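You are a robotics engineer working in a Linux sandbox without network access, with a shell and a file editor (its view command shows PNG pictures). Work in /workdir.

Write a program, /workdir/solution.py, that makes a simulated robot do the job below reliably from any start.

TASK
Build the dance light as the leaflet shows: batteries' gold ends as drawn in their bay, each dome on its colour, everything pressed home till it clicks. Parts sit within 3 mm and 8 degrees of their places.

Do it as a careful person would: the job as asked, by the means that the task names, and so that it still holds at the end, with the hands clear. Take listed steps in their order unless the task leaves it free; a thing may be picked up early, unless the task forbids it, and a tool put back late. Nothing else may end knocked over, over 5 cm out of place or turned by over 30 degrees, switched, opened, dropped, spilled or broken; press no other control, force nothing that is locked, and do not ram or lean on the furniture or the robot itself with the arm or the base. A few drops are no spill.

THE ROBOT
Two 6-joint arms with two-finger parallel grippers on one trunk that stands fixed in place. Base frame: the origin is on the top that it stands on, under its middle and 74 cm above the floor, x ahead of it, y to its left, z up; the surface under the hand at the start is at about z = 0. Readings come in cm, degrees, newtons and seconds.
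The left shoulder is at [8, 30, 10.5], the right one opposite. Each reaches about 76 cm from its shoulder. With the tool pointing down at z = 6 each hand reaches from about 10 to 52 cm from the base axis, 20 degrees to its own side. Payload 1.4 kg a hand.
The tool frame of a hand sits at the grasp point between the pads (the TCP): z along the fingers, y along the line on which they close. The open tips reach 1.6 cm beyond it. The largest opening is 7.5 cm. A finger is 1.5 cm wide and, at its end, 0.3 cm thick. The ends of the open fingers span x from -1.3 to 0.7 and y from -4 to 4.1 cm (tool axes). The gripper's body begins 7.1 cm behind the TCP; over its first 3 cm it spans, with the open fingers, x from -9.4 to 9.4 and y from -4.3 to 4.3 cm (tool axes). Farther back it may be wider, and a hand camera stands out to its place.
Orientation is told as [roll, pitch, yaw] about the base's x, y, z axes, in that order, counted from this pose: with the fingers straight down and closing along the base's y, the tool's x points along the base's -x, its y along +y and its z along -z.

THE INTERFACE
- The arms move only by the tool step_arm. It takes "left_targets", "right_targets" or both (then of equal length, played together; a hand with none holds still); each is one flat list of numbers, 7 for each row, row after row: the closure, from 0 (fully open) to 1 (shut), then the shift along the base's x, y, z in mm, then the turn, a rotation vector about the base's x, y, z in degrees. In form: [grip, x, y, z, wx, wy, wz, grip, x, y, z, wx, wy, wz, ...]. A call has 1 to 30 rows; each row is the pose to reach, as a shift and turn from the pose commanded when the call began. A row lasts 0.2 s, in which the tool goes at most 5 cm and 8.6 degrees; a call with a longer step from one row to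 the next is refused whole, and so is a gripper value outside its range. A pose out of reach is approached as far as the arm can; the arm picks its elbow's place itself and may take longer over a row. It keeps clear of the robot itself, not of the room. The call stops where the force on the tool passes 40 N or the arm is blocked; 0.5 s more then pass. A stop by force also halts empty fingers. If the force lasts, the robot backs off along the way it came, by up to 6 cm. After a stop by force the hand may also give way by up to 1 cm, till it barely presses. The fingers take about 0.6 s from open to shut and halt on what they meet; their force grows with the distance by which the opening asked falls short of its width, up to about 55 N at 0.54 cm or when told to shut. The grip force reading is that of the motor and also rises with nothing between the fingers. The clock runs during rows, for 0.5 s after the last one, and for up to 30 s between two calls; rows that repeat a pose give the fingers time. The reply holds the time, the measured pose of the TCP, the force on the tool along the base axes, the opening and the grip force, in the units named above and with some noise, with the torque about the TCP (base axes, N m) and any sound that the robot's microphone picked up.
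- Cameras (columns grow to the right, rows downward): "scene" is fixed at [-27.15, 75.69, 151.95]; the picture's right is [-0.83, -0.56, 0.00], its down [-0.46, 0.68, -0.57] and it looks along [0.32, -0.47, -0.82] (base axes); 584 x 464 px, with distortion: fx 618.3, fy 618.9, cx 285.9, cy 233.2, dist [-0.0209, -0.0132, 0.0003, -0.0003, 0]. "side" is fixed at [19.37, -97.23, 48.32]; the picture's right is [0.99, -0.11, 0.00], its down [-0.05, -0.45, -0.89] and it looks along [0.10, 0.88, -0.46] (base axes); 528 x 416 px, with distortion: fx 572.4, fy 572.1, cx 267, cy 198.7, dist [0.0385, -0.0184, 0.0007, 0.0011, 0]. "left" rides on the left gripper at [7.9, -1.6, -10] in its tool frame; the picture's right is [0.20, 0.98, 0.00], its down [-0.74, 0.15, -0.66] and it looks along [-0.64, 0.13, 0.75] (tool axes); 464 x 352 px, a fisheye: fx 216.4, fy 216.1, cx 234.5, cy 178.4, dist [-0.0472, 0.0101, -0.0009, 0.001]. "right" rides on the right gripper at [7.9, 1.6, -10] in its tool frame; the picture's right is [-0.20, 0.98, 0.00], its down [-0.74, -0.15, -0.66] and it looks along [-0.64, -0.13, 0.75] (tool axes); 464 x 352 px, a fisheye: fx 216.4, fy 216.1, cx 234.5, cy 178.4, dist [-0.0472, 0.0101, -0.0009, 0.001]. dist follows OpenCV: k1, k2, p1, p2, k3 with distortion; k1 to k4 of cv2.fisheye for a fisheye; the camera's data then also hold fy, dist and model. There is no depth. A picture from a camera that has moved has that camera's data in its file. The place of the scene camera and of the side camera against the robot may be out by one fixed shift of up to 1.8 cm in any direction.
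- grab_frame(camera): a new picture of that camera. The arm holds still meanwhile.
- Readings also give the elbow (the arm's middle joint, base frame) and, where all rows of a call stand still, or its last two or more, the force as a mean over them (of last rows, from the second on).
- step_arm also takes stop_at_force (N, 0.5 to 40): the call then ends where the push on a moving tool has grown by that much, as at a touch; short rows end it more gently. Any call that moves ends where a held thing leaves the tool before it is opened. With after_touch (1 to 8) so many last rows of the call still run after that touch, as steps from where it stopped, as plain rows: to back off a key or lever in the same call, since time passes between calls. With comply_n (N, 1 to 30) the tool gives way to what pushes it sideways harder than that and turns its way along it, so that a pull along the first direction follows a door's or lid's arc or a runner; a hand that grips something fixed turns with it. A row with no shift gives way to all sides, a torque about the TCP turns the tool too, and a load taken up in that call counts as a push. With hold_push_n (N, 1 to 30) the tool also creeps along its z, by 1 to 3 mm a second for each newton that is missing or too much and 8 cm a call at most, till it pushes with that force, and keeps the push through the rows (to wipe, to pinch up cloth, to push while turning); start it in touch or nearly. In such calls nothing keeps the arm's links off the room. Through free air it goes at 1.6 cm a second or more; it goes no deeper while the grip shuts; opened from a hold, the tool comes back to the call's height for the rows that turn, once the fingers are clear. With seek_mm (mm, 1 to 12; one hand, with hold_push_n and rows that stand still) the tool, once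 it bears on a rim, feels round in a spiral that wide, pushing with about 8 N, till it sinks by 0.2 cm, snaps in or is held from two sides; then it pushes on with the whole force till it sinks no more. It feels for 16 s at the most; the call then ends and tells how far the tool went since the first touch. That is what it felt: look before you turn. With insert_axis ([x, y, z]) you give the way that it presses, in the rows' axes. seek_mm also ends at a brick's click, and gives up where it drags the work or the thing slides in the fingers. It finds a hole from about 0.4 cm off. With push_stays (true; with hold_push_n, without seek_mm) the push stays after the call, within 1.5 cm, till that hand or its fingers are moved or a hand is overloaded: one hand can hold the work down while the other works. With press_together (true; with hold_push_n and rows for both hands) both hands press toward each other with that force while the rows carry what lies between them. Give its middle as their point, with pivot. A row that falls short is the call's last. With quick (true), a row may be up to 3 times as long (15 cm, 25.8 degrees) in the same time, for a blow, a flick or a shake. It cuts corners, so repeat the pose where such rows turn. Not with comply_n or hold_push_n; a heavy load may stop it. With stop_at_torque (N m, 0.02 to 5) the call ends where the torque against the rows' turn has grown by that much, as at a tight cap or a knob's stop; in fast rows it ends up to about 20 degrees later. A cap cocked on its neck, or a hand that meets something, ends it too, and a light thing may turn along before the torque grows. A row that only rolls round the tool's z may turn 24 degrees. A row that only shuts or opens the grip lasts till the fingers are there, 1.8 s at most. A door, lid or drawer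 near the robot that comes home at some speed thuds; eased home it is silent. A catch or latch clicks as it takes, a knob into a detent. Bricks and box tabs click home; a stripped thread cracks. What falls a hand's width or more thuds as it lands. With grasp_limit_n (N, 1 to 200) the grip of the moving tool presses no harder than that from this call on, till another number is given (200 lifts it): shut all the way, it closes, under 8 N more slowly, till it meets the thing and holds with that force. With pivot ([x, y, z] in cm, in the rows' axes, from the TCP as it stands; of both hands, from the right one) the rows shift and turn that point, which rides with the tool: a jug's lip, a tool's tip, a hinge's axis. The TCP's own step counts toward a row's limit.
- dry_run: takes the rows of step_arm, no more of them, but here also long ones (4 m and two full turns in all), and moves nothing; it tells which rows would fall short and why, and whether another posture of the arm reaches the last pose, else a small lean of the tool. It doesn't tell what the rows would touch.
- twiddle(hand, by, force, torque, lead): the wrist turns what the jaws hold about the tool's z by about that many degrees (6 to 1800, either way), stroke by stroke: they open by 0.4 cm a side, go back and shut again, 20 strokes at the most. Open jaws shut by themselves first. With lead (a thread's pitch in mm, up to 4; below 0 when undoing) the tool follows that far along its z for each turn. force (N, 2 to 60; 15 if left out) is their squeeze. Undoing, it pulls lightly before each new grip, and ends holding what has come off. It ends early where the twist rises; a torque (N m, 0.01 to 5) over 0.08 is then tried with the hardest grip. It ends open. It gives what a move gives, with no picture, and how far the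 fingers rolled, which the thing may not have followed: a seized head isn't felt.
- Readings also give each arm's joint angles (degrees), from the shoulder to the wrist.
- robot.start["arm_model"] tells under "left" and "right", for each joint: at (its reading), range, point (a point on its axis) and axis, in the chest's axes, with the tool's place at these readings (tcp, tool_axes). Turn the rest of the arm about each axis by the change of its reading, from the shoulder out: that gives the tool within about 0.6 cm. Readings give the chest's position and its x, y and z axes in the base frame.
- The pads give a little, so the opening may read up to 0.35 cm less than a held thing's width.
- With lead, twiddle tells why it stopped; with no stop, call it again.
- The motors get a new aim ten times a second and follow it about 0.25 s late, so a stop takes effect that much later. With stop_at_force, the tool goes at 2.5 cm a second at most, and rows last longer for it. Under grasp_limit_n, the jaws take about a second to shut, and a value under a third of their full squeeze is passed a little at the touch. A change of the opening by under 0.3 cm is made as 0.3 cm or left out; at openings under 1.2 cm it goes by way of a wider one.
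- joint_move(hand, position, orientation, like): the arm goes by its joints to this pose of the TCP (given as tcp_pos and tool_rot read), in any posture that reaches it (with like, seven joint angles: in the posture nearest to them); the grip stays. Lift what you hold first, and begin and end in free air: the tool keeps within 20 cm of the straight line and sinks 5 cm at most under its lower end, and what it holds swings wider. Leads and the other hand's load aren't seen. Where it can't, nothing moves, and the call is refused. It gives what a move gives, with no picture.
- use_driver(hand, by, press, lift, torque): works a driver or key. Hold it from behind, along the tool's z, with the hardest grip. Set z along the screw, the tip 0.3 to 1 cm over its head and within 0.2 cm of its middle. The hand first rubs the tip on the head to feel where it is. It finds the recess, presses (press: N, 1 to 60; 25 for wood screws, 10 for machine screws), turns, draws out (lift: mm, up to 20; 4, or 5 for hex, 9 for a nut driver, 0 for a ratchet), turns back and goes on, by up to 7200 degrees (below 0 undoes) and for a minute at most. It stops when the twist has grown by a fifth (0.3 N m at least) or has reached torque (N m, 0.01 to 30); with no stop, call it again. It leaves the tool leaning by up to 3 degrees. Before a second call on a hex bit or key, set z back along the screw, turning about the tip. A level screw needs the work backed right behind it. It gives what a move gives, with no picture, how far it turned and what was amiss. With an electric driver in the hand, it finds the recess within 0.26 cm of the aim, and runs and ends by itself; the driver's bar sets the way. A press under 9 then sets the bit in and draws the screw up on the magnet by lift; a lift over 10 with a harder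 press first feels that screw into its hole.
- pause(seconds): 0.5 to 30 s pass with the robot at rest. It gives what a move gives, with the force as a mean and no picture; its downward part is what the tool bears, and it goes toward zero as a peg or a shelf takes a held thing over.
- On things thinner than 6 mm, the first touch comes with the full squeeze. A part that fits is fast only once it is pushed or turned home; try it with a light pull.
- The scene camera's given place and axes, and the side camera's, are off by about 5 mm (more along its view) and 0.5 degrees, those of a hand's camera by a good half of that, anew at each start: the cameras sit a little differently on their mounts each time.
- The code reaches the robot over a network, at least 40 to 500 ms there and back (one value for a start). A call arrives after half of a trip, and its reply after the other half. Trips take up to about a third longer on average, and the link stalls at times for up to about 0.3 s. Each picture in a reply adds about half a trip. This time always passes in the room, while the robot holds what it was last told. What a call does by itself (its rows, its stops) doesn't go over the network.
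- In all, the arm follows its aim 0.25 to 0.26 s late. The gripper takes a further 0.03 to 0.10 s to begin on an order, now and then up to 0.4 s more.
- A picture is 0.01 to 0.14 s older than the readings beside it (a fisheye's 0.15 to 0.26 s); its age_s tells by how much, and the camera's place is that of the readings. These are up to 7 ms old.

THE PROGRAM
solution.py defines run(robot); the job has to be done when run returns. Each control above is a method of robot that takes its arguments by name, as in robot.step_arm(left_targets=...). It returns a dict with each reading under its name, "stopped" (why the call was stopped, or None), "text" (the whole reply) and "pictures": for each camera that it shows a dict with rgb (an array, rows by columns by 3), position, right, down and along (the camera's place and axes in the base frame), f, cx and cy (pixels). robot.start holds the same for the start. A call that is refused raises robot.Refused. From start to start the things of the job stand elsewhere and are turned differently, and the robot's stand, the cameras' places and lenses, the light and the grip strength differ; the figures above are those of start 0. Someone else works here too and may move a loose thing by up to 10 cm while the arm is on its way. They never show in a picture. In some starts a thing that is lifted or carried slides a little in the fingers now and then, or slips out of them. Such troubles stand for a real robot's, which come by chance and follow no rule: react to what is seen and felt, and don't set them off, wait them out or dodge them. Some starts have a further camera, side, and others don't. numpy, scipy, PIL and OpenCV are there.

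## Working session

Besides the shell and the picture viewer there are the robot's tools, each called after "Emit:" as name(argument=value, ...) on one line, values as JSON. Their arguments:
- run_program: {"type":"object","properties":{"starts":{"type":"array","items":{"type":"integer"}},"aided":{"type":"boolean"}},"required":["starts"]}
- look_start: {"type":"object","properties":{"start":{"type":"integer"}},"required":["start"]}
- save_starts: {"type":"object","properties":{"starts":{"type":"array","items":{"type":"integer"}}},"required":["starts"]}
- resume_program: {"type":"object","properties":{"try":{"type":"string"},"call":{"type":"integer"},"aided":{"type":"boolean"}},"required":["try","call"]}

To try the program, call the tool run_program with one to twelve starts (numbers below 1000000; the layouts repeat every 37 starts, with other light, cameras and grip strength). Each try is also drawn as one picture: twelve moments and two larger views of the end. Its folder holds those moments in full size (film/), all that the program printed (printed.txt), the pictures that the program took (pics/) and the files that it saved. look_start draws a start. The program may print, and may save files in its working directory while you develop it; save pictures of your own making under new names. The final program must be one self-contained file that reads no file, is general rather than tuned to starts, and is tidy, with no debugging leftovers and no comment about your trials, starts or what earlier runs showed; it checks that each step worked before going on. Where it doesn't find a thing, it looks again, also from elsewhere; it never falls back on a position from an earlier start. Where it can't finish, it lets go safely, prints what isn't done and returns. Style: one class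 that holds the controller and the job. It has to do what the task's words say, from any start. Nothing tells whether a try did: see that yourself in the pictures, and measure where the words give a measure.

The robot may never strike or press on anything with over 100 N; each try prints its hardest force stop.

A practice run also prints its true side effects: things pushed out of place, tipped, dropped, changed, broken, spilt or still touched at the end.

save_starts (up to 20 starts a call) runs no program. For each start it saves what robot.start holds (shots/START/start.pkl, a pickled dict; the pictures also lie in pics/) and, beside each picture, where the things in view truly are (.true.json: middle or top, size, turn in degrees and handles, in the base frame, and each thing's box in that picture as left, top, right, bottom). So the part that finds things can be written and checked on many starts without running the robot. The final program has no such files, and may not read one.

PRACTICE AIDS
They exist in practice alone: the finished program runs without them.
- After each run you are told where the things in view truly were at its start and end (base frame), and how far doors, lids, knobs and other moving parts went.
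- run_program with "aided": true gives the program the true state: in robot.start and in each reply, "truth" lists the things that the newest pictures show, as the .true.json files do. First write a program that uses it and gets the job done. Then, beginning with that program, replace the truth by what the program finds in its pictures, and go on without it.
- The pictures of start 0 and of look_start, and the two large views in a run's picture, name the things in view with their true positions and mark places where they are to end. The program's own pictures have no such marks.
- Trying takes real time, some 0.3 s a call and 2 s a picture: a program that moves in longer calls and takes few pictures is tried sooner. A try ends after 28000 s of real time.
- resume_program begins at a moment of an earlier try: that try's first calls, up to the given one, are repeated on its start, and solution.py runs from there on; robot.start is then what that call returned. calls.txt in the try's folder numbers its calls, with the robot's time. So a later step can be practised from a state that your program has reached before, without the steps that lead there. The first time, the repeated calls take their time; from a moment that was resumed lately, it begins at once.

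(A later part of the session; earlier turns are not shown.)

Emit:
run_program(starts=[0,7,19,30,34,35], aided=true)

```text
start 0: the program ran to its end; ended at 316 s after 158 calls; force stops 0; side effects: none; picture: runs/024_start0/film.png
truly, at the start (base frame, cm): dance light base middle [34.9, -7.5, 2.6], turned -81.0 degrees; battery middle [25.5, 18.2, 2.1], turned -90.0 degrees; battery middle [25.5, 12.6, 2.1], turned -90.0 degrees; battery cover middle [28.0, 26.0, 1.7], turned -90.0 degrees; led bulb middle [43.5, 31.8, 0.7], turned 43.0 degrees; led bulb middle [33.0, 6.8, 0.7], turned 37.0 degrees; led bulb middle [43.1, 24.3, 1.5], turned -114.0 degrees; led bulb middle [46.8, 12.7, 1.5], turned 122.0 degrees; led bulb middle [51.3, 30.4, 0.7], turned 56.0 degrees; led bulb middle [32.0, 14.0, 1.5], turned 119.0 degrees; red dome middle [45.2, -50.8, 1.4], turned -161.0 degrees; orange dome middle [15.4, -27.4, 1.4], turned -179.0 degrees; yellow dome middle [29.5, -41.7, 2.2], turned 66.0 degrees; green dome middle [17.0, -32.8, 1.4], turned 65.0 degrees; blue dome middle [30.5, -27.8, 2.5], turned -90.0 degrees; purple dome middle [24.0, -24.6, 2.2], turned -129.0 degrees
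truly, at the end (base frame, cm): dance light base middle [34.9, -7.5, 2.6], turned -81.0 degrees; battery middle [25.5, 18.2, 2.1], turned -90.0 degrees; battery middle [25.5, 12.6, 2.1], turned -90.0 degrees; battery cover middle [28.0, 26.0, 1.7], turned -90.0 degrees; led bulb middle [43.5, 31.8, 0.7], turned 43.0 degrees; led bulb middle [33.0, 6.8, 0.7], turned 37.0 degrees; led bulb middle [43.1, 24.3, 1.5], turned -114.0 degrees; led bulb middle [46.8, 12.7, 1.5], turned 122.0 degrees; led bulb middle [51.3, 30.4, 0.7], turned 56.0 degrees; led bulb middle [32.0, 14.0, 1.5], turned 119.0 degrees; red dome middle [45.2, -50.8, 1.4], turned -161.0 degrees; orange dome middle [15.4, -27.4, 1.4], turned -179.0 degrees; yellow dome middle [29.5, -41.7, 2.2], turned 66.0 degrees; green dome middle [17.0, -32.8, 1.4], turned 65.0 degrees; blue dome middle [30.4, -27.8, 2.5], turned -90.0 degrees; purple dome middle [24.0, -24.7, 2.2], turned -129.0 degrees
11 18s] kit left [-0.25 -0.11 -0.01 -0.19 -0.02 -0.05] [ 34.75 -10.38 -81.77]
[13 20s] kit left [-0.03  0.01  0.06 -0.07  0.27  0.06] [ 34.72 -10.4  -81.76]
[15 23s] kit left [-0.04  0.04  0.03  0.13 -0.15 -0.04] [ 34.71 -10.39 -81.69]
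[17 27s] kit left [-0.06  0.08  0.06  0.32 -0.24  0.05] [ 34.64 -10.44 -81.91]
[19 30s] kit left [ 0.1  -0.13 -0.05 -0.37  0.18 -0.38] [ 34.59 -10.46 -82.17]
[24 40s] kit right [ 0.18 -0.31 -1.35 -4.7   0.08  3.16] [ 36.07 -10.09 -80.9 ]
[26 44s] kit right [ 0.59  0.48  0.22 -1.05 -0.24 -0.44] [ 36.23  -9.79 -81.13]
[29 50s] kit right [ 0.36 -0.37  0.07  0.21 -0.05  0.48] [ 36.14  -9.85 -81.12]
[31 52s] kit right [-0.13  0.02  0.1   0.4   0.64  0.02] [ 36.    -9.88 -81.24]
[33 56s] kit right [-0.04 -0.06 -0.01 -0.12 -0.16  0.01] [ 35.99  -9.92 -81.25]
[35 58s] kit right [-0.04 -0.   -0.01 -0.26  0.08 -0.08] [ 36.    -9.91 -81.23]
[37 64s] kit right [-0.02  0.02 -0.04  0.07 -0.2   0.12] [ 36.    -9.91 -81.23]
[39 68s] kit right [-0.07  0.05  0.08  0.53  0.16  0.06] [ 36.    -9.94 -81.27]
[79 140s] stock knob:1.03@37,-44 red:0.91@46,-50 yellow:0.87@31,-41 bulb:0.85@32,14 blue:0.84@31,-27 cover:0.84@28,26 purple:0.84@25,-24 bulb:0.81@33,7 orange:0.8@16,-27 green:0.78@18,-32 bulb:0.74@44,24 spindle:0.67@39,-33 ball:0.63@45,-29 bulb:0.59@47,13 battery:0.54@26,13 battery:0.53@26,18
[81 171s] gold [0.57 0.57]
[81 171s] ===== spindle None [2.8 0.  5.2] [ 38.85 -33.48   2.05]
[91 189s] inspect 3 [ 0.02 -0.04 -0.02] [0.01 0.   1.  ] 0.56 0.56
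[91 189s] plan right True 13.51 1.2 [ 0.08  0.15 -0.99] [ 0.14 -0.1  -0.98] [  43.22   16.87   94.78   70.66   98.33 -103.04]
[96 200s] hover [-0.01 -0.12  0.  ] 0.5 -0.0
[99 205s] shut 1.12 [0.1  0.05 0.54]
[106 219s] held [-0.07 -0.05 -0.02] 1.34 0.47 1.12
[111 230s] peck [0. 0. 0.] [-0.13 -0.14 -0.1 ] 3.6 0.81 0.09
[112 232s] press 18 [-0.15 -0.12 -0.27] [ 0.8  1.2 20. ] True None
[116 238s] ===== ball None [ 2.8  0.  14.3] [ 45.4  -28.52   5.28]
[124 248s] inspect 3 [-0.02  0.08 -0.03] [-0.01 -0.    1.  ] 0.57 0.29
[124 248s] plan right True 11.89 1.95 [ 0.39  0.67 -0.64] [ 0.7  -0.31 -0.64] [  57.5     6.    101.64   67.13  137.86 -104.55]
[128 260s] hover [ 0.04 -0.08 -0.01] 0.66 -0.0
[131 265s] shut 1.87 [0.15 0.06 0.81]
[143 285s] held [ 0.07 -0.04 -0.05] 0.78 0.61 1.87
[148 297s] peck [0. 0. 0.] [ 0.15 -0.32  0.16] 3.1 0.51 0.06
[149 299s] press 18 [-0.22 -0.19 -0.33] [-0.5  1.3 20.1] False None
[150 300s] press 25 [-0.17 -0.12 -0.76] [ 0.3  0.5 23.2] True None
The dance light is built.

start 7: the program ran to its end; ended at 383 s after 184 calls; force stops 0; side effects: none; picture: runs/024_start7/film.png
truly, at the start (base frame, cm): dance light base middle [34.0, 7.4, 2.6], turned -11.0 degrees; battery middle [25.5, 28.2, 2.1], turned -90.0 degrees; battery middle [25.5, 22.6, 2.1], turned -90.0 degrees; battery cover middle [28.0, 36.0, 1.7], turned -90.0 degrees; led bulb middle [40.2, 26.2, 1.5], turned -74.0 degrees; led bulb middle [50.8, 41.3, 0.7], turned -68.0 degrees; led bulb middle [31.0, 21.7, 1.5], turned 125.0 degrees; led bulb middle [29.4, 43.4, 0.7], turned -29.0 degrees; led bulb middle [34.0, 23.3, 1.5], turned 35.0 degrees; led bulb middle [36.9, 28.5, 1.5], turned 88.0 degrees; red dome middle [37.6, -41.0, 1.4],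 turned 76.0 degrees; orange dome middle [16.4, -22.7, 1.4], turned -171.0 degrees; yellow dome middle [48.1, -31.3, 2.2], turned -68.0 degrees; green dome middle [24.5, -25.0, 2.2], turned -119.0 degrees; blue dome middle [32.4, -14.0, 2.2], turned -172.0 degrees; purple dome middle [18.6, -17.1, 1.4], turned -4.0 degrees
truly, at the end (base frame, cm): dance light base middle [34.0, 7.4, 2.6], turned -11.0 degrees; battery middle [25.5, 28.2, 2.1], turned -90.0 degrees; battery middle [25.5, 22.6, 2.1], turned -90.0 degrees; battery cover middle [28.0, 36.0, 1.7], turned -90.0 degrees; led bulb middle [40.2, 26.2, 1.5], turned -74.0 degrees; led bulb middle [50.8, 41.3, 0.7], turned -68.0 degrees; led bulb middle [31.0, 21.7, 1.5], turned 125.0 degrees; led bulb middle [29.4, 43.4, 0.7], turned -29.0 degrees; led bulb middle [34.0, 23.3, 1.5], turned 35.0 degrees; led bulb middle [36.9, 28.5, 1.5], turned 88.0 degrees; red dome middle [37.6, -41.0, 1.4], turned 76.0 degrees; orange dome middle [16.4, -22.7, 1.4], turned -171.0 degrees; yellow dome middle [48.1, -31.3, 2.2], turned -68.0 degrees; green dome middle [24.5, -25.0, 2.2], turned -119.0 degrees; blue dome middle [32.4, -14.0, 2.2], turned -172.0 degrees; purple dome middle [18.6, -17.1, 1.4], turned -4.0 degrees
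ight [ 0.31  0.31  0.01 -0.15 -0.15  0.08] [ 35.44   7.19 -10.47]
[29 53s] kit right [-0.06 -0.06 -0.15  0.33 -0.12  0.07] [ 35.53   7.18 -10.32]
[31 56s] kit right [-0.06  0.08  0.02  0.23 -0.06  0.15] [ 35.56   7.22 -10.25]
[33 59s] kit right [ 0.02 -0.06  0.05 -0.14  0.18 -0.13] [ 35.51   7.2  -10.34]
[35 62s] kit right [-0.07  0.04 -0.01  0.35  0.18  0.17] [ 35.51   7.22 -10.32]
[37 65s] kit right [ 0.04  0.   -0.01 -0.28  0.04 -0.04] [ 35.54   7.2  -10.26]
[76 136s] stock knob:1.01@32,-25 cover:0.97@26,36 red:0.9@37,-40 blue:0.89@31,-14 bulb:0.88@36,29 yellow:0.85@47,-31 bulb:0.84@33,23 bulb:0.83@39,26 purple:0.83@18,-17 green:0.82@24,-25 bulb:0.77@30,22 orange:0.76@16,-23 bulb:0.72@49,41 battery:0.61@24,23 battery:0.58@24,28 bulb:0.55@28,44 spindle:0.52@37,-23
[78 165s] gold [0.51 0.5 ]
[78 165s] ===== spindle None [2.8 0.  5.2] [ 37.22 -23.48   2.06]
[88 186s] inspect 3 [ 0.15  0.06 -0.03] [0.01 0.   1.  ] 0.74 0.74
[88 186s] plan right True 13.29 1.2 [ 0.1   0.32 -0.94] [ 0.33 -0.07 -0.94] [  61.63   37.32   67.36   69.58  108.78 -105.14]
[92 194s] hover [-0.08 -0.06  0.03] 0.68 -0.0
[97 202s] shut 1.12 [-0.05 -0.04  1.05]
[104 216s] held [-0.07  0.02  0.02] 0.46 0.57 1.12
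[109 229s] peck [0. 0. 0.] [-0.05 -0.1  -0.22] 4.3 0.83 0.09
[110 232s] press 18 [-0.16 -0.14 -0.43] [-0.2  0.5 17.6] True None
[152 310s] stock bulb:0.97@33,24 cover:0.96@26,36 bulb:0.93@30,22 red:0.88@37,-40 blue:0.87@32,-14 yellow:0.87@48,-31 bulb:0.86@39,26 bulb:0.86@36,29 orange:0.85@16,-22 knob:0.82@32,-25 green:0.78@24,-25 bulb:0.78@49,42 purple:0.76@18,-17 bulb:0.72@28,44 battery:0.63@24,28 ball:0.63@48,-1 battery:0.62@24,23
[152 310s] ===== ball None [ 2.8  0.  14.3] [47.88 -0.54  4.01]
Setback: there is no way to take the ball
[156 336s] ===== ball None [ 2.8  0.  14.3] [47.88 -0.54  4.01]
Setback: there is no way to take the ball
[160 344s] ===== ball None [ 2.8  0.  14.3] [47.88 -0.54  4.01]
Setback: there is no way to take the ball
[164 350s] ===== ball None [ 2.8  0.  14.3] [47.88 -0.54  4.01]
Setback: there is no way to take the ball
[168 356s] ===== ball None [ 2.8  0.  14.3] [47.88 -0.54  4.01]
Setback: there is no way to take the ball
[172 363s] ===== ball None [ 2.8  0.  14.3] [47.88 -0.54  4.01]
Setback: there is no way to take the ball
[176 370s] ===== ball None [ 2.8  0.  14.3] [47.88 -0.54  4.01]
Setback: there is no way to take the ball
[180 376s] ===== ball None [ 2.8  0.  14.3] [47.88 -0.54  4.01]
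Setback: there is no way to take the ball
Not done: ball

start 19: the program ran to its end; ended at 1021 s after 528 calls; force stops 0; side effects: none; picture: runs/024_start19/film.png
truly, at the start (base frame, cm): dance light base middle [28.8, 2.5, 2.6], turned -49.0 degrees; battery middle [20.5, 28.2, 2.1], turned -90.0 degrees; battery middle [16.8, 23.0, 2.1], turned 67.0 degrees; battery cover middle [23.0, 36.0, 1.7], turned -90.0 degrees; led bulb middle [26.0, 27.7, 1.5], turned -131.0 degrees; led bulb middle [25.8, 21.1, 1.5], turned -130.0 degrees; led bulb middle [47.7, 25.2, 0.7], turned -22.0 degrees; led bulb middle [45.8, 32.0, 1.0], turned 30.0 degrees; led bulb middle [36.4, 14.7, 0.7], turned -107.0 degrees; led bulb middle [36.5, 33.3, 1.5], turned -35.0 degrees; red dome middle [27.6, -20.0, 2.2], turned 23.0 degrees; orange dome middle [17.7, -14.5, 2.2], turned 13.0 degrees; yellow dome middle [31.4, -40.5, 1.4], turned -178.0 degrees; green dome middle [14.0, -22.1, 1.4], turned 79.0 degrees; blue dome middle [29.4, -28.6, 2.2], turned 142.0 degrees; purple dome middle [21.6, -28.0, 2.2], turned -37.0 degrees
truly, at the end (base frame, cm): dance light base middle [28.9, 2.5, 2.6], turned -49.0 degrees; battery middle [20.5, 28.2, 2.1], turned -90.0 degrees; battery middle [16.8, 23.0, 2.1], turned 67.0 degrees; battery cover middle [23.0, 36.0, 1.7], turned -90.0 degrees; led bulb middle [26.0, 27.7, 1.5], turned -131.0 degrees; led bulb middle [25.8, 21.1, 1.5], turned -130.0 degrees; led bulb middle [47.7, 25.2, 0.7], turned -22.0 degrees; led bulb middle [45.8, 32.0, 1.0], turned 30.0 degrees; led bulb middle [36.4, 14.7, 0.7], turned -107.0 degrees; led bulb middle [36.5, 33.3, 1.5], turned -35.0 degrees; red dome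 middle [27.6, -20.0, 2.2], turned 23.0 degrees; orange dome middle [17.7, -14.5, 2.2], turned 13.0 degrees; yellow dome middle [31.4, -40.5, 1.4], turned -178.0 degrees; green dome middle [14.0, -22.2, 1.4], turned 77.0 degrees; blue dome middle [29.4, -28.6, 2.2], turned 142.0 degrees; purple dome middle [21.6, -28.0, 2.2], turned -37.0 degrees
67 712s] peck [ 0.32  0.   -0.72] [0.22 0.11 0.14] 8.0 0.0 0.0
[372 722s] peck [ 0.28 -0.12 -0.72] [ 0.27 -0.17  0.24] 8.1 0.0 0.0
[376 731s] peck [-0.16  0.12 -0.72] [-0.22  0.03 -0.12] 6.1 0.04 0.0
[381 741s] peck [-0.16  0.12 -0.72] [-0.23  0.07 -0.14] 4.7 0.04 0.0
[386 752s] peck [-0.16  0.12 -0.72] [-0.21 -0.   -0.13] 4.7 0.03 0.0
[391 762s] peck [-0.16  0.16 -0.72] [-0.23  0.24 -0.14] 6.5 0.04 0.0
[396 772s] peck [-0.16  0.16 -0.72] [-0.13  0.18 -0.06] 7.2 0.02 0.0
[399 780s] peck [-0.16 -0.16 -0.72] [-0.08 -0.02  0.01] 5.7 0.0 0.0
[410 794s] held [ 0.29 -0.14 -0.04] 1.09 0.54 1.89
[415 804s] peck [0. 0. 0.] [-0.09 -0.29 -0.04] 5.1 0.69 0.08
[416 806s] press 18 [-0.14  0.04 -0.31] [-2.6  0.8 19.8] False None
[417 807s] press 25 [-0.15 -0.03 -0.5 ] [-2.6  1.6 22.3] False None
[423 819s] peck [ 0.    0.   -0.09] [-0.02 -0.14 -0.08] 4.7 0.39 0.56
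[424 821s] press 18 [-0.17 -0.   -0.28] [-3.2  0.2 18.1] False None
[428 828s] regrasp left [-0.2  -0.61 -0.77] 10.69
[433 840s] hover [0.26 0.01 0.  ] -0.07 -0.0
Setback: the ball is no longer under the hand
[437 846s] ===== ball None [ 2.8  0.  14.3] [30.26  1.   14.6 ]
[443 854s] inspect 3 [ -0.25   0.56 -10.64] [-0.61  0.6  -0.52] 0.05 0.04
Setback: the ball is not where it was seen
[477 912s] stock cover:0.97@21,36 bulb:0.96@35,15 purple:0.9@22,-28 yellow:0.89@32,-40 knob:0.88@46,-18 red:0.88@28,-19 bulb:0.87@25,21 orange:0.85@18,-14 blue:0.84@30,-28 bulb:0.76@46,26 green:0.76@14,-22 bulb:0.75@35,34 bulb:0.69@25,28 battery:0.58@19,28 battery:0.5@15,23 ball:0.46@9,7
[477 912s] ===== ball None [ 2.8  0.  14.3] [9.24 7.13 3.94]
[484 944s] inspect 3 [ 0.23  0.08 -0.06] [ 0.76 -0.41 -0.5 ] 0.46 0.08
[486 948s] inspect 4 [ 0.21  0.11 -0.04] [ 0.77 -0.41 -0.5 ] 0.46 0.08
[486 948s] plan right [ 38.   -24.     4.75] 3.55 1.95 [-0.34  0.63 -0.69] [ 0.33  0.57 -0.75] [-11.77   2.16 128.68  37.01  52.03 -66.4 ]
[490 959s] hover [-0.11 -0.07 -0.06] 0.31 -0.0
[493 963s] shut 1.94 [-0.15 -0.17  1.08]
[510 989s] inspect 3 [ 1.66  0.65 -0.04] [-0.4  -0.49 -0.78] 0.47 0.21
[512 993s] inspect 4 [ 1.66  0.62 -0.05] [-0.4  -0.49 -0.78] 0.48 0.23
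Setback: there is no way to take the ball
[516 1005s] ===== ball None [ 2.8  0.  14.3] [ 39.55 -23.68   4.7 ]
Setback: there is no way to take the ball
[520 1010s] ===== ball None [ 2.8  0.  14.3] [ 39.55 -23.68   4.7 ]
Setback: there is no way to take the ball
[524 1016s] ===== ball None [ 2.8  0.  14.3] [ 39.55 -23.68   4.7 ]
Setback: there is no way to take the ball
Not done: ball

start 30: the program ran to its end; ended at 319 s after 164 calls; force stops 0; side effects: none; picture: runs/024_start30/film.png
truly, at the start (base frame, cm): dance light base middle [31.5, 8.1, 2.6], turned 0.0 degrees; battery middle [25.5, 38.2, 2.1], turned -90.0 degrees; battery middle [25.5, 32.6, 2.1], turned -90.0 degrees; battery cover middle [28.0, 46.0, 1.7], turned -90.0 degrees; led bulb middle [31.7, 35.2, 1.5], turned 150.0 degrees; led bulb middle [31.3, 30.0, 1.5], turned 129.0 degrees; led bulb middle [46.3, 36.6, 1.5], turned -127.0 degrees; led bulb middle [34.1, 40.9, 1.5], turned 85.0 degrees; led bulb middle [48.8, 30.7, 1.5], turned -122.0 degrees; led bulb middle [51.1, 49.7, 0.8], turned 41.0 degrees; red dome middle [47.3, -23.9, 2.2], turned 139.0 degrees; orange dome middle [30.0, -18.0, 2.2], turned 2.0 degrees; yellow dome middle [36.2, -38.3, 1.4], turned 102.0 degrees; green dome middle [18.3, -13.6, 1.4], turned -174.0 degrees; blue dome middle [35.9, -2.7, 1.9], turned 57.0 degrees; purple dome middle [17.9, -9.2, 1.4], turned -170.0 degrees
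truly, at the end (base frame, cm): dance light base middle [31.5, 8.1, 2.6], turned 0.0 degrees; battery middle [25.5, 38.2, 2.1], turned -90.0 degrees; battery middle [25.5, 32.6, 2.1], turned -90.0 degrees; battery cover middle [28.0, 46.0, 1.7], turned -90.0 degrees; led bulb middle [31.7, 35.2, 1.5], turned 150.0 degrees; led bulb middle [31.3, 30.0, 1.5], turned 129.0 degrees; led bulb middle [46.3, 36.6, 1.5], turned -127.0 degrees; led bulb middle [34.1, 40.9, 1.5], turned 85.0 degrees; led bulb middle [48.8, 30.7, 1.5], turned -122.0 degrees; led bulb middle [51.1, 49.7, 0.8], turned 41.0 degrees; red dome middle [47.3, -23.9, 2.2], turned 139.0 degrees; orange dome middle [30.0, -18.0, 2.2], turned 2.0 degrees; yellow dome middle [36.2, -38.3, 1.4], turned 102.0 degrees; green dome middle [18.3, -13.6, 1.4], turned -174.0 degrees; blue dome middle [35.9, -2.6, 1.9], turned 57.0 degrees; purple dome middle [17.9, -9.2, 1.4], turned -170.0 degrees
0.71] [33.95  7.72 -0.6 ]
[27 46s] kit right [ 0.23  0.15  0.24 -0.07  0.01 -0.24] [33.82  7.85 -0.83]
[29 48s] kit right [ 0.04 -0.01 -0.05 -0.18  0.64  0.12] [34.01  7.97 -0.51]
[32 53s] kit right [ 0.07  0.06  0.05 -0.29 -0.07  0.13] [34.    8.03 -0.54]
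[34 55s] kit right [ 0.12 -0.01  0.02  0.09 -0.01 -0.13] [33.99  8.02 -0.58]
[36 58s] kit right [-0.01 -0.04 -0.12 -0.41  0.24  0.  ] [34.02  7.99 -0.55]
[38 61s] kit right [0.   0.01 0.15 0.66 0.08 0.01] [33.99  7.91 -0.56]
[40 63s] kit right [-0.05  0.04  0.03 -0.17 -0.09  0.03] [34.    7.92 -0.53]
[78 132s] stock cover:0.91@28,46 bulb:0.91@46,36 bulb:0.89@34,41 yellow:0.88@35,-38 red:0.87@47,-24 orange:0.85@29,-18 bulb:0.81@31,30 bulb:0.81@51,49 blue:0.79@35,-3 knob:0.79@28,-27 bulb:0.78@32,35 green:0.78@18,-14 purple:0.75@17,-9 bulb:0.62@49,30 spindle:0.6@37,-14 battery:0.55@25,32 battery:0.53@25,38 ball:0.4@52,-8
[80 161s] gold [0.59 0.53]
[80 161s] ===== spindle None [2.8 0.  5.2] [ 37.43 -14.25   2.11]
[89 176s] inspect 3 [ 0.07  0.05 -0.04] [-0.  0.  1.] 0.62 0.62
[89 176s] plan right True 13.16 1.2 [-0.03  0.34 -0.94] [ 0.33 -0.07 -0.94] [  65.64   37.56   66.79   69.43  108.97 -103.72]
[93 185s] hover [ 0.03  0.   -0.  ] 0.76 -0.0
[99 196s] shut 1.12 [0.03 0.14 0.92]
[106 209s] held [-0.06  0.08  0.  ] 1.64 0.55 1.12
[111 219s] peck [0. 0. 0.] [-0.04 -0.12  0.74] 5.3 0.03 0.0
[116 230s] peck [ 0.    0.04 -0.27] [-0.06 -0.   -0.19] 5.6 0.87 0.1
[117 232s] press 18 [-0.24 -0.12 -0.57] [ 0.4  1.6 19. ] True None
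[121 240s] ===== ball None [ 2.8  0.  14.3] [51.57 -8.34  3.92]
[130 257s] inspect 3 [ 0.14  0.   -0.03] [ 0.83 -0.22 -0.51] 0.44 0.0
[132 262s] inspect 4 [ 0.11  0.04 -0.04] [ 0.86 -0.05 -0.51] 0.48 0.01
Setback: there is no way to take the ball
[136 274s] ===== ball None [ 2.8  0.  14.3] [51.68 -8.3   3.88]
Setback: there is no way to take the ball
[140 281s] ===== ball None [ 2.8  0.  14.3] [51.68 -8.3   3.88]
Setback: there is no way to take the ball
[144 287s] ===== ball None [ 2.8  0.  14.3] [51.68 -8.3   3.88]
Setback: there is no way to take the ball
[148 293s] ===== ball None [ 2.8  0.  14.3] [51.68 -8.3   3.88]
Setback: there is no way to take the ball
[152 300s] ===== ball None [ 2.8  0.  14.3] [51.68 -8.3   3.88]
Setback: there is no way to take the ball
[156 306s] ===== ball None [ 2.8  0.  14.3] [51.68 -8.3   3.88]
Setback: there is no way to take the ball
[160 312s] ===== ball None [ 2.8  0.  14.3] [51.68 -8.3   3.88]
Setback: there is no way to take the ball
Not done: ball

start 34: the program ran to its end; ended at 805 s after 379 calls; force stops 0; side effects: none; picture: runs/024_start34/film.png
truly, at the start (base frame, cm): dance light base middle [23.8, 12.6, 2.6], turned -71.0 degrees; battery middle [25.5, 38.2, 2.1], turned -90.0 degrees; battery middle [25.5, 32.6, 2.1], turned -90.0 degrees; battery cover middle [28.0, 46.0, 1.7], turned -90.0 degrees; led bulb middle [43.1, 30.0, 1.5], turned -43.0 degrees; led bulb middle [30.2, 33.0, 1.5], turned 96.0 degrees; led bulb middle [38.1, 41.2, 1.5], turned 32.0 degrees; led bulb middle [42.0, 42.9, 1.5], turned -156.0 degrees; led bulb middle [48.6, 31.3, 1.5], turned 95.0 degrees; led bulb middle [48.6, 35.1, 1.5], turned 144.0 degrees; red dome middle [44.0, -24.2, 2.2], turned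 -31.0 degrees; orange dome middle [17.2, -21.5, 1.4], turned -37.0 degrees; yellow dome middle [33.4, -27.9, 1.4], turned -95.0 degrees; green dome middle [9.1, -12.3, 1.4], turned -178.0 degrees; blue dome middle [34.5, -6.7, 2.2], turned -41.0 degrees; purple dome middle [25.0, -10.3, 2.2], turned 105.0 degrees
truly, at the end (base frame, cm): dance light base middle [30.7, 14.9, 2.6], turned -66.0 degrees; battery middle [25.5, 38.2, 2.1], turned -90.0 degrees; battery middle [25.5, 32.6, 2.1], turned -90.0 degrees; battery cover middle [28.0, 46.0, 1.7], turned -90.0 degrees; led bulb middle [43.1, 30.0, 1.5], turned -129.0 degrees; led bulb middle [30.2, 33.0, 1.5], turned -179.0 degrees; led bulb middle [38.1, 41.2, 1.5], turned 118.0 degrees; led bulb middle [42.0, 42.9, 1.5], turned 119.0 degrees; led bulb middle [49.4, 31.5, 1.5], turned 6.0 degrees; led bulb middle [48.6, 35.1, 1.5], turned -130.0 degrees; red dome middle [44.0, -24.2, 2.2], turned -31.0 degrees; orange dome middle [17.2, -21.5, 1.4], turned -37.0 degrees; yellow dome middle [33.4, -27.9, 1.4], turned -95.0 degrees; green dome middle [9.1, -12.3, 1.4], turned -178.0 degrees; blue dome middle [34.5, -6.7, 2.2], turned -41.0 degrees; purple dome middle [25.0, -10.3, 2.2], turned 105.0 degrees
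0s] peck [ 0.04  0.04 -0.41] [0.22 0.14 0.45] 5.6 0.01 0.0
[250 507s] peck [ 0.04 -0.04 -0.61] [ 0.21 -0.01  0.47] 7.3 0.0 0.0
[253 514s] peck [-0.04  0.   -0.64] [0.13 0.11 0.45] 7.4 0.0 0.0
[256 522s] peck [-0.04 -0.04 -0.65] [0.1  0.01 0.44] 7.1 0.0 0.0
[261 533s] peck [-0.08 -0.08 -0.65] [-0.14 -0.06  0.44] 7.0 0.0 0.0
[266 544s] peck [ 0.08 -0.2  -0.66] [ 0.04 -0.18  0.45] 5.7 0.0 0.0
[270 552s] peck [-0.12  0.16 -0.66] [-0.13  0.22  0.47] 6.4 0.0 0.0
[274 562s] peck [ 0.28 -0.2  -0.65] [ 0.31 -0.17  0.4 ] 6.1 0.0 0.0
[279 572s] peck [ 0.4   0.08 -0.66] [0.41 0.06 0.42] 4.8 0.0 0.0
[282 580s] peck [-0.08  0.08 -0.66] [-0.13  0.01  0.45] 8.0 0.0 0.0
[287 590s] peck [ 0.12 -0.32 -0.66] [ 0.25 -0.58  0.45] 6.6 0.0 0.0
[290 598s] peck [ 0.12 -0.32 -0.66] [ 0.18 -0.11  0.45] 6.5 0.0 0.0
[294 607s] peck [-0.08 -0.28 -0.66] [-0.17 -0.3   0.5 ] 7.4 0.0 0.0
[305 624s] held [-0.05 -0.04 -0.01] 0.78 0.65 1.9
[310 634s] peck [0. 0. 0.] [0.11 0.26 0.47] 5.5 0.1 0.01
[313 641s] peck [ 0.08  0.12 -0.4 ] [0.39 0.33 0.38] 5.8 0.0 0.0
[316 649s] peck [ 0.08  0.   -0.64] [0.25 0.09 0.41] 5.9 0.0 0.0
[319 657s] peck [ 0.04 -0.04 -0.67] [ 0.09 -0.08  0.42] 7.2 0.0 0.0
[323 666s] peck [-0.08  0.04 -0.68] [-0.05  0.07  0.43] 6.9 0.0 0.0
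[328 677s] peck [ 0.28 -0.12 -0.69] [ 0.17 -0.13  0.39] 6.6 0.0 0.0
[331 684s] peck [-0.12 -0.12 -0.7 ] [-0.04 -0.05  0.47] 7.0 0.0 0.0
[335 693s] peck [ 0.36 -0.08 -0.69] [ 0.38 -0.05  0.38] 8.1 0.0 0.0
[340 704s] peck [-0.04 -0.28 -0.7 ] [ 0.07 -0.48  0.44] 7.2 0.0 0.0
[345 715s] peck [-0.12  0.24 -0.7 ] [-0.17  0.32  0.45] 5.8 0.0 0.0
[348 723s] peck [-0.08 -0.24 -0.7 ] [-0.13 -0.25  0.48] 7.2 0.0 0.0
[352 732s] peck [-0.24  0.04 -0.69] [-0.23  0.06  0.45] 8.0 0.0 0.0
[357 742s] peck [ 0.24 -0.28 -0.69] [ 0.26 -0.19  0.39] 7.8 0.0 0.0
[361 751s] peck [ 0.08  0.16 -0.7 ] [0.02 0.14 0.39] 6.9 0.0 0.0
Setback: the ball did not click home
Setback: there is no place for the ball
Setback: there is no place for the ball
Setback: there is no place for the ball
Setback: there is no place for the ball
Setback: there is no place for the ball
Setback: there is no place for the ball
Setback: there is no place for the ball
Setback: there is no place for the ball
Setback: there is no place for the ball
Setback: there is no place for the ball
Setback: there is no place for the ball
Setback: there is no place for the ball
Setback: there is no place for the ball
Setback: there is no place for the ball
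Setback: there is no place for the ball
Not done: ball

start 35: the program ran to its end; ended at 267 s after 143 calls; force stops 0; side effects: none; picture: runs/024_start35/film.png
truly, at the start (base frame, cm): dance light base middle [31.9, 13.4, 2.6], turned 17.0 degrees; battery middle [25.5, 38.2, 2.1], turned -90.0 degrees; battery middle [25.5, 32.6, 2.1], turned -90.0 degrees; battery cover middle [28.0, 46.0, 1.7], turned -90.0 degrees; led bulb middle [40.9, 43.0, 1.5], turned -51.0 degrees; led bulb middle [39.6, 48.6, 1.5], turned -9.0 degrees; led bulb middle [45.3, 51.9, 0.7], turned -76.0 degrees; led bulb middle [43.3, 39.5, 1.5], turned -125.0 degrees; led bulb middle [47.3, 42.0, 1.5], turned -20.0 degrees; led bulb middle [47.0, 37.0, 1.5], turned -145.0 degrees; red dome middle [31.4, -11.2, 2.2], turned 166.0 degrees; orange dome middle [21.5, -5.2, 2.2], turned -134.0 degrees; yellow dome middle [36.3, -22.3, 2.2], turned 179.0 degrees; green dome middle [21.5, -19.3, 2.2], turned -148.0 degrees; blue dome middle [35.7, -2.6, 1.9], turned 55.0 degrees; purple dome middle [27.6, -21.0, 2.2], turned -130.0 degrees
truly, at the end (base frame, cm): dance light base middle [31.9, 13.4, 2.6], turned 17.0 degrees; battery middle [25.5, 38.2, 2.1], turned -90.0 degrees; battery middle [25.5, 32.6, 2.1], turned -90.0 degrees; battery cover middle [28.0, 46.0, 1.7], turned -90.0 degrees; led bulb middle [40.9, 43.0, 1.5], turned -51.0 degrees; led bulb middle [39.6, 48.6, 1.5], turned -9.0 degrees; led bulb middle [45.3, 51.9, 0.7], turned -76.0 degrees; led bulb middle [43.3, 39.5, 1.5], turned -125.0 degrees; led bulb middle [47.3, 42.0, 1.5], turned -20.0 degrees; led bulb middle [47.0, 37.0, 1.5], turned -145.0 degrees; red dome middle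 [31.4, -11.2, 2.2], turned 166.0 degrees; orange dome middle [21.5, -5.2, 2.2], turned -134.0 degrees; yellow dome middle [36.3, -22.3, 2.2], turned 179.0 degrees; green dome middle [21.5, -19.3, 2.2], turned -148.0 degrees; blue dome middle [35.7, -2.6, 1.9], turned 55.0 degrees; purple dome middle [27.6, -21.0, 2.2], turned -130.0 degrees
] kit left [-0.04 -0.32 -0.02 -0.98 -0.19  0.08] [33.12 14.04 16.39]
[20 34s] kit left [-0.01  0.03  0.01  0.08  0.37 -0.05] [33.13 14.05 16.4 ]
[25 44s] kit right [ 1.22 -0.76 -1.19  0.59  1.49  1.33] [33.95 14.13 17.1 ]
[27 46s] kit right [ 0.01 -0.31  0.52 -0.06 -0.22  0.07] [33.95 14.49 17.32]
[29 50s] kit right [ 0.16 -0.25  0.02 -0.24  0.56 -0.03] [33.92 14.56 17.11]
[31 53s] kit right [ 0.14  0.03  0.1   0.02  0.02 -0.07] [33.91 14.58 17.18]
[33 55s] kit right [-0.05  0.09 -0.03 -0.22  0.31  0.09] [33.96 14.55 17.25]
[35 58s] kit right [ 0.1   0.01 -0.07  0.02  0.04 -0.08] [34.02 14.6  17.35]
[37 60s] kit right [ 0.09 -0.08  0.13  0.6  -0.17 -0.14] [34.04 14.49 17.45]
[39 62s] kit right [-0.05 -0.04  0.04  0.21 -0.13 -0.01] [34.02 14.5  17.47]
[79 128s] stock yellow:0.92@36,-22 red:0.9@31,-11 purple:0.89@27,-21 orange:0.89@21,-5 bulb:0.87@44,52 knob:0.85@30,-26 blue:0.83@35,-2 bulb:0.81@40,43 bulb:0.79@46,37 bulb:0.77@39,49 green:0.76@21,-19 bulb:0.73@42,39 bulb:0.7@47,42 battery:0.63@25,33 spindle:0.54@38,-14 battery:0.5@25,38 ball:0.47@64,-29
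[81 161s] gold [0.54 0.53]
[81 161s] ===== spindle None [2.8 0.  5.2] [ 37.56 -13.81   2.07]
[87 169s] inspect 3 [ 0.23 -0.01 -0.15] [-0.01  0.    1.  ] 0.63 0.57
[87 169s] plan left True 12.41 1.2 [-0.38 -0.67 -0.64] [-0.24 -0.73 -0.64] [  0.64  24.21 105.98  67.77  43.45  65.48]
[91 180s] hover [ 0.11  0.12 -0.03] 0.81 -0.0
[96 189s] shut 1.1 [-0.3  -0.04  1.16]
[102 197s] held [-0.04 -0.1   0.06] 0.76 0.65 1.1
[106 206s] peck [0. 0. 0.] [-0.08  0.13 -0.32] 2.5 0.76 0.08
[107 208s] press 18 [ 0.02  0.13 -0.54] [ 1.7 -1.5 17.6] True None
[111 215s] ===== ball None [ 2.8  0.  14.3] [ 64.03 -28.69   3.99]
Setback: there is no way to take the ball
[115 224s] ===== ball None [ 2.8  0.  14.3] [ 64.03 -28.69   3.99]
Setback: there is no way to take the ball
[119 230s] ===== ball None [ 2.8  0.  14.3] [ 64.03 -28.69   3.99]
Setback: there is no way to take the ball
[123 236s] ===== ball None [ 2.8  0.  14.3] [ 64.03 -28.69   3.99]
Setback: there is no way to take the ball
[127 243s] ===== ball None [ 2.8  0.  14.3] [ 64.03 -28.69   3.99]
Setback: there is no way to take the ball
[131 249s] ===== ball None [ 2.8  0.  14.3] [ 64.03 -28.69   3.99]
Setback: there is no way to take the ball
[135 255s] ===== ball None [ 2.8  0.  14.3] [ 64.03 -28.69   3.99]
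Setback: there is no way to take the ball
[139 261s] ===== ball None [ 2.8  0.  14.3] [ 64.03 -28.69   3.99]
Setback: there is no way to take the ball
Not done: ball
```

```bash
cd /workdir && ls && wc -l src/*.py
```

```text
__pycache__
build.py
cal1.pkl
cal1.py
cal2.py
cal3.py
cal4.py
cal5.py
core.py
dev.py
ed.py
exp.py
geo1.py
geo2.py
geo3.py
kin.py
kin2.py
parts0.pkl
pics
runs
shots
sol_dev.py
solution.py
src
start0
t1.py
t10.py
t11.py
t12.py
t13.py
t14.py
t15.py
t16.py
t17.py
t18.py
t19.py
t2.py
t20.py
t21.py
t22.py
t23.py
t24.py
t25.py
t26.py
t27.py
t28.py
t3.py
t4.py
t5.py
t6.py
t7.py
t8.py
t9.py
v
vis0.py
vz.py
xlib.py
  231 src/a_geometry.py
  207 src/b_shapes.py
  182 src/c_kitvision.py
  253 src/d_partvision.py
  181 src/e_room.py
  386 src/k_control.py
  103 src/m_plan.py
  233 src/n_handle.py
   92 src/p_job.py
 1868 total
```

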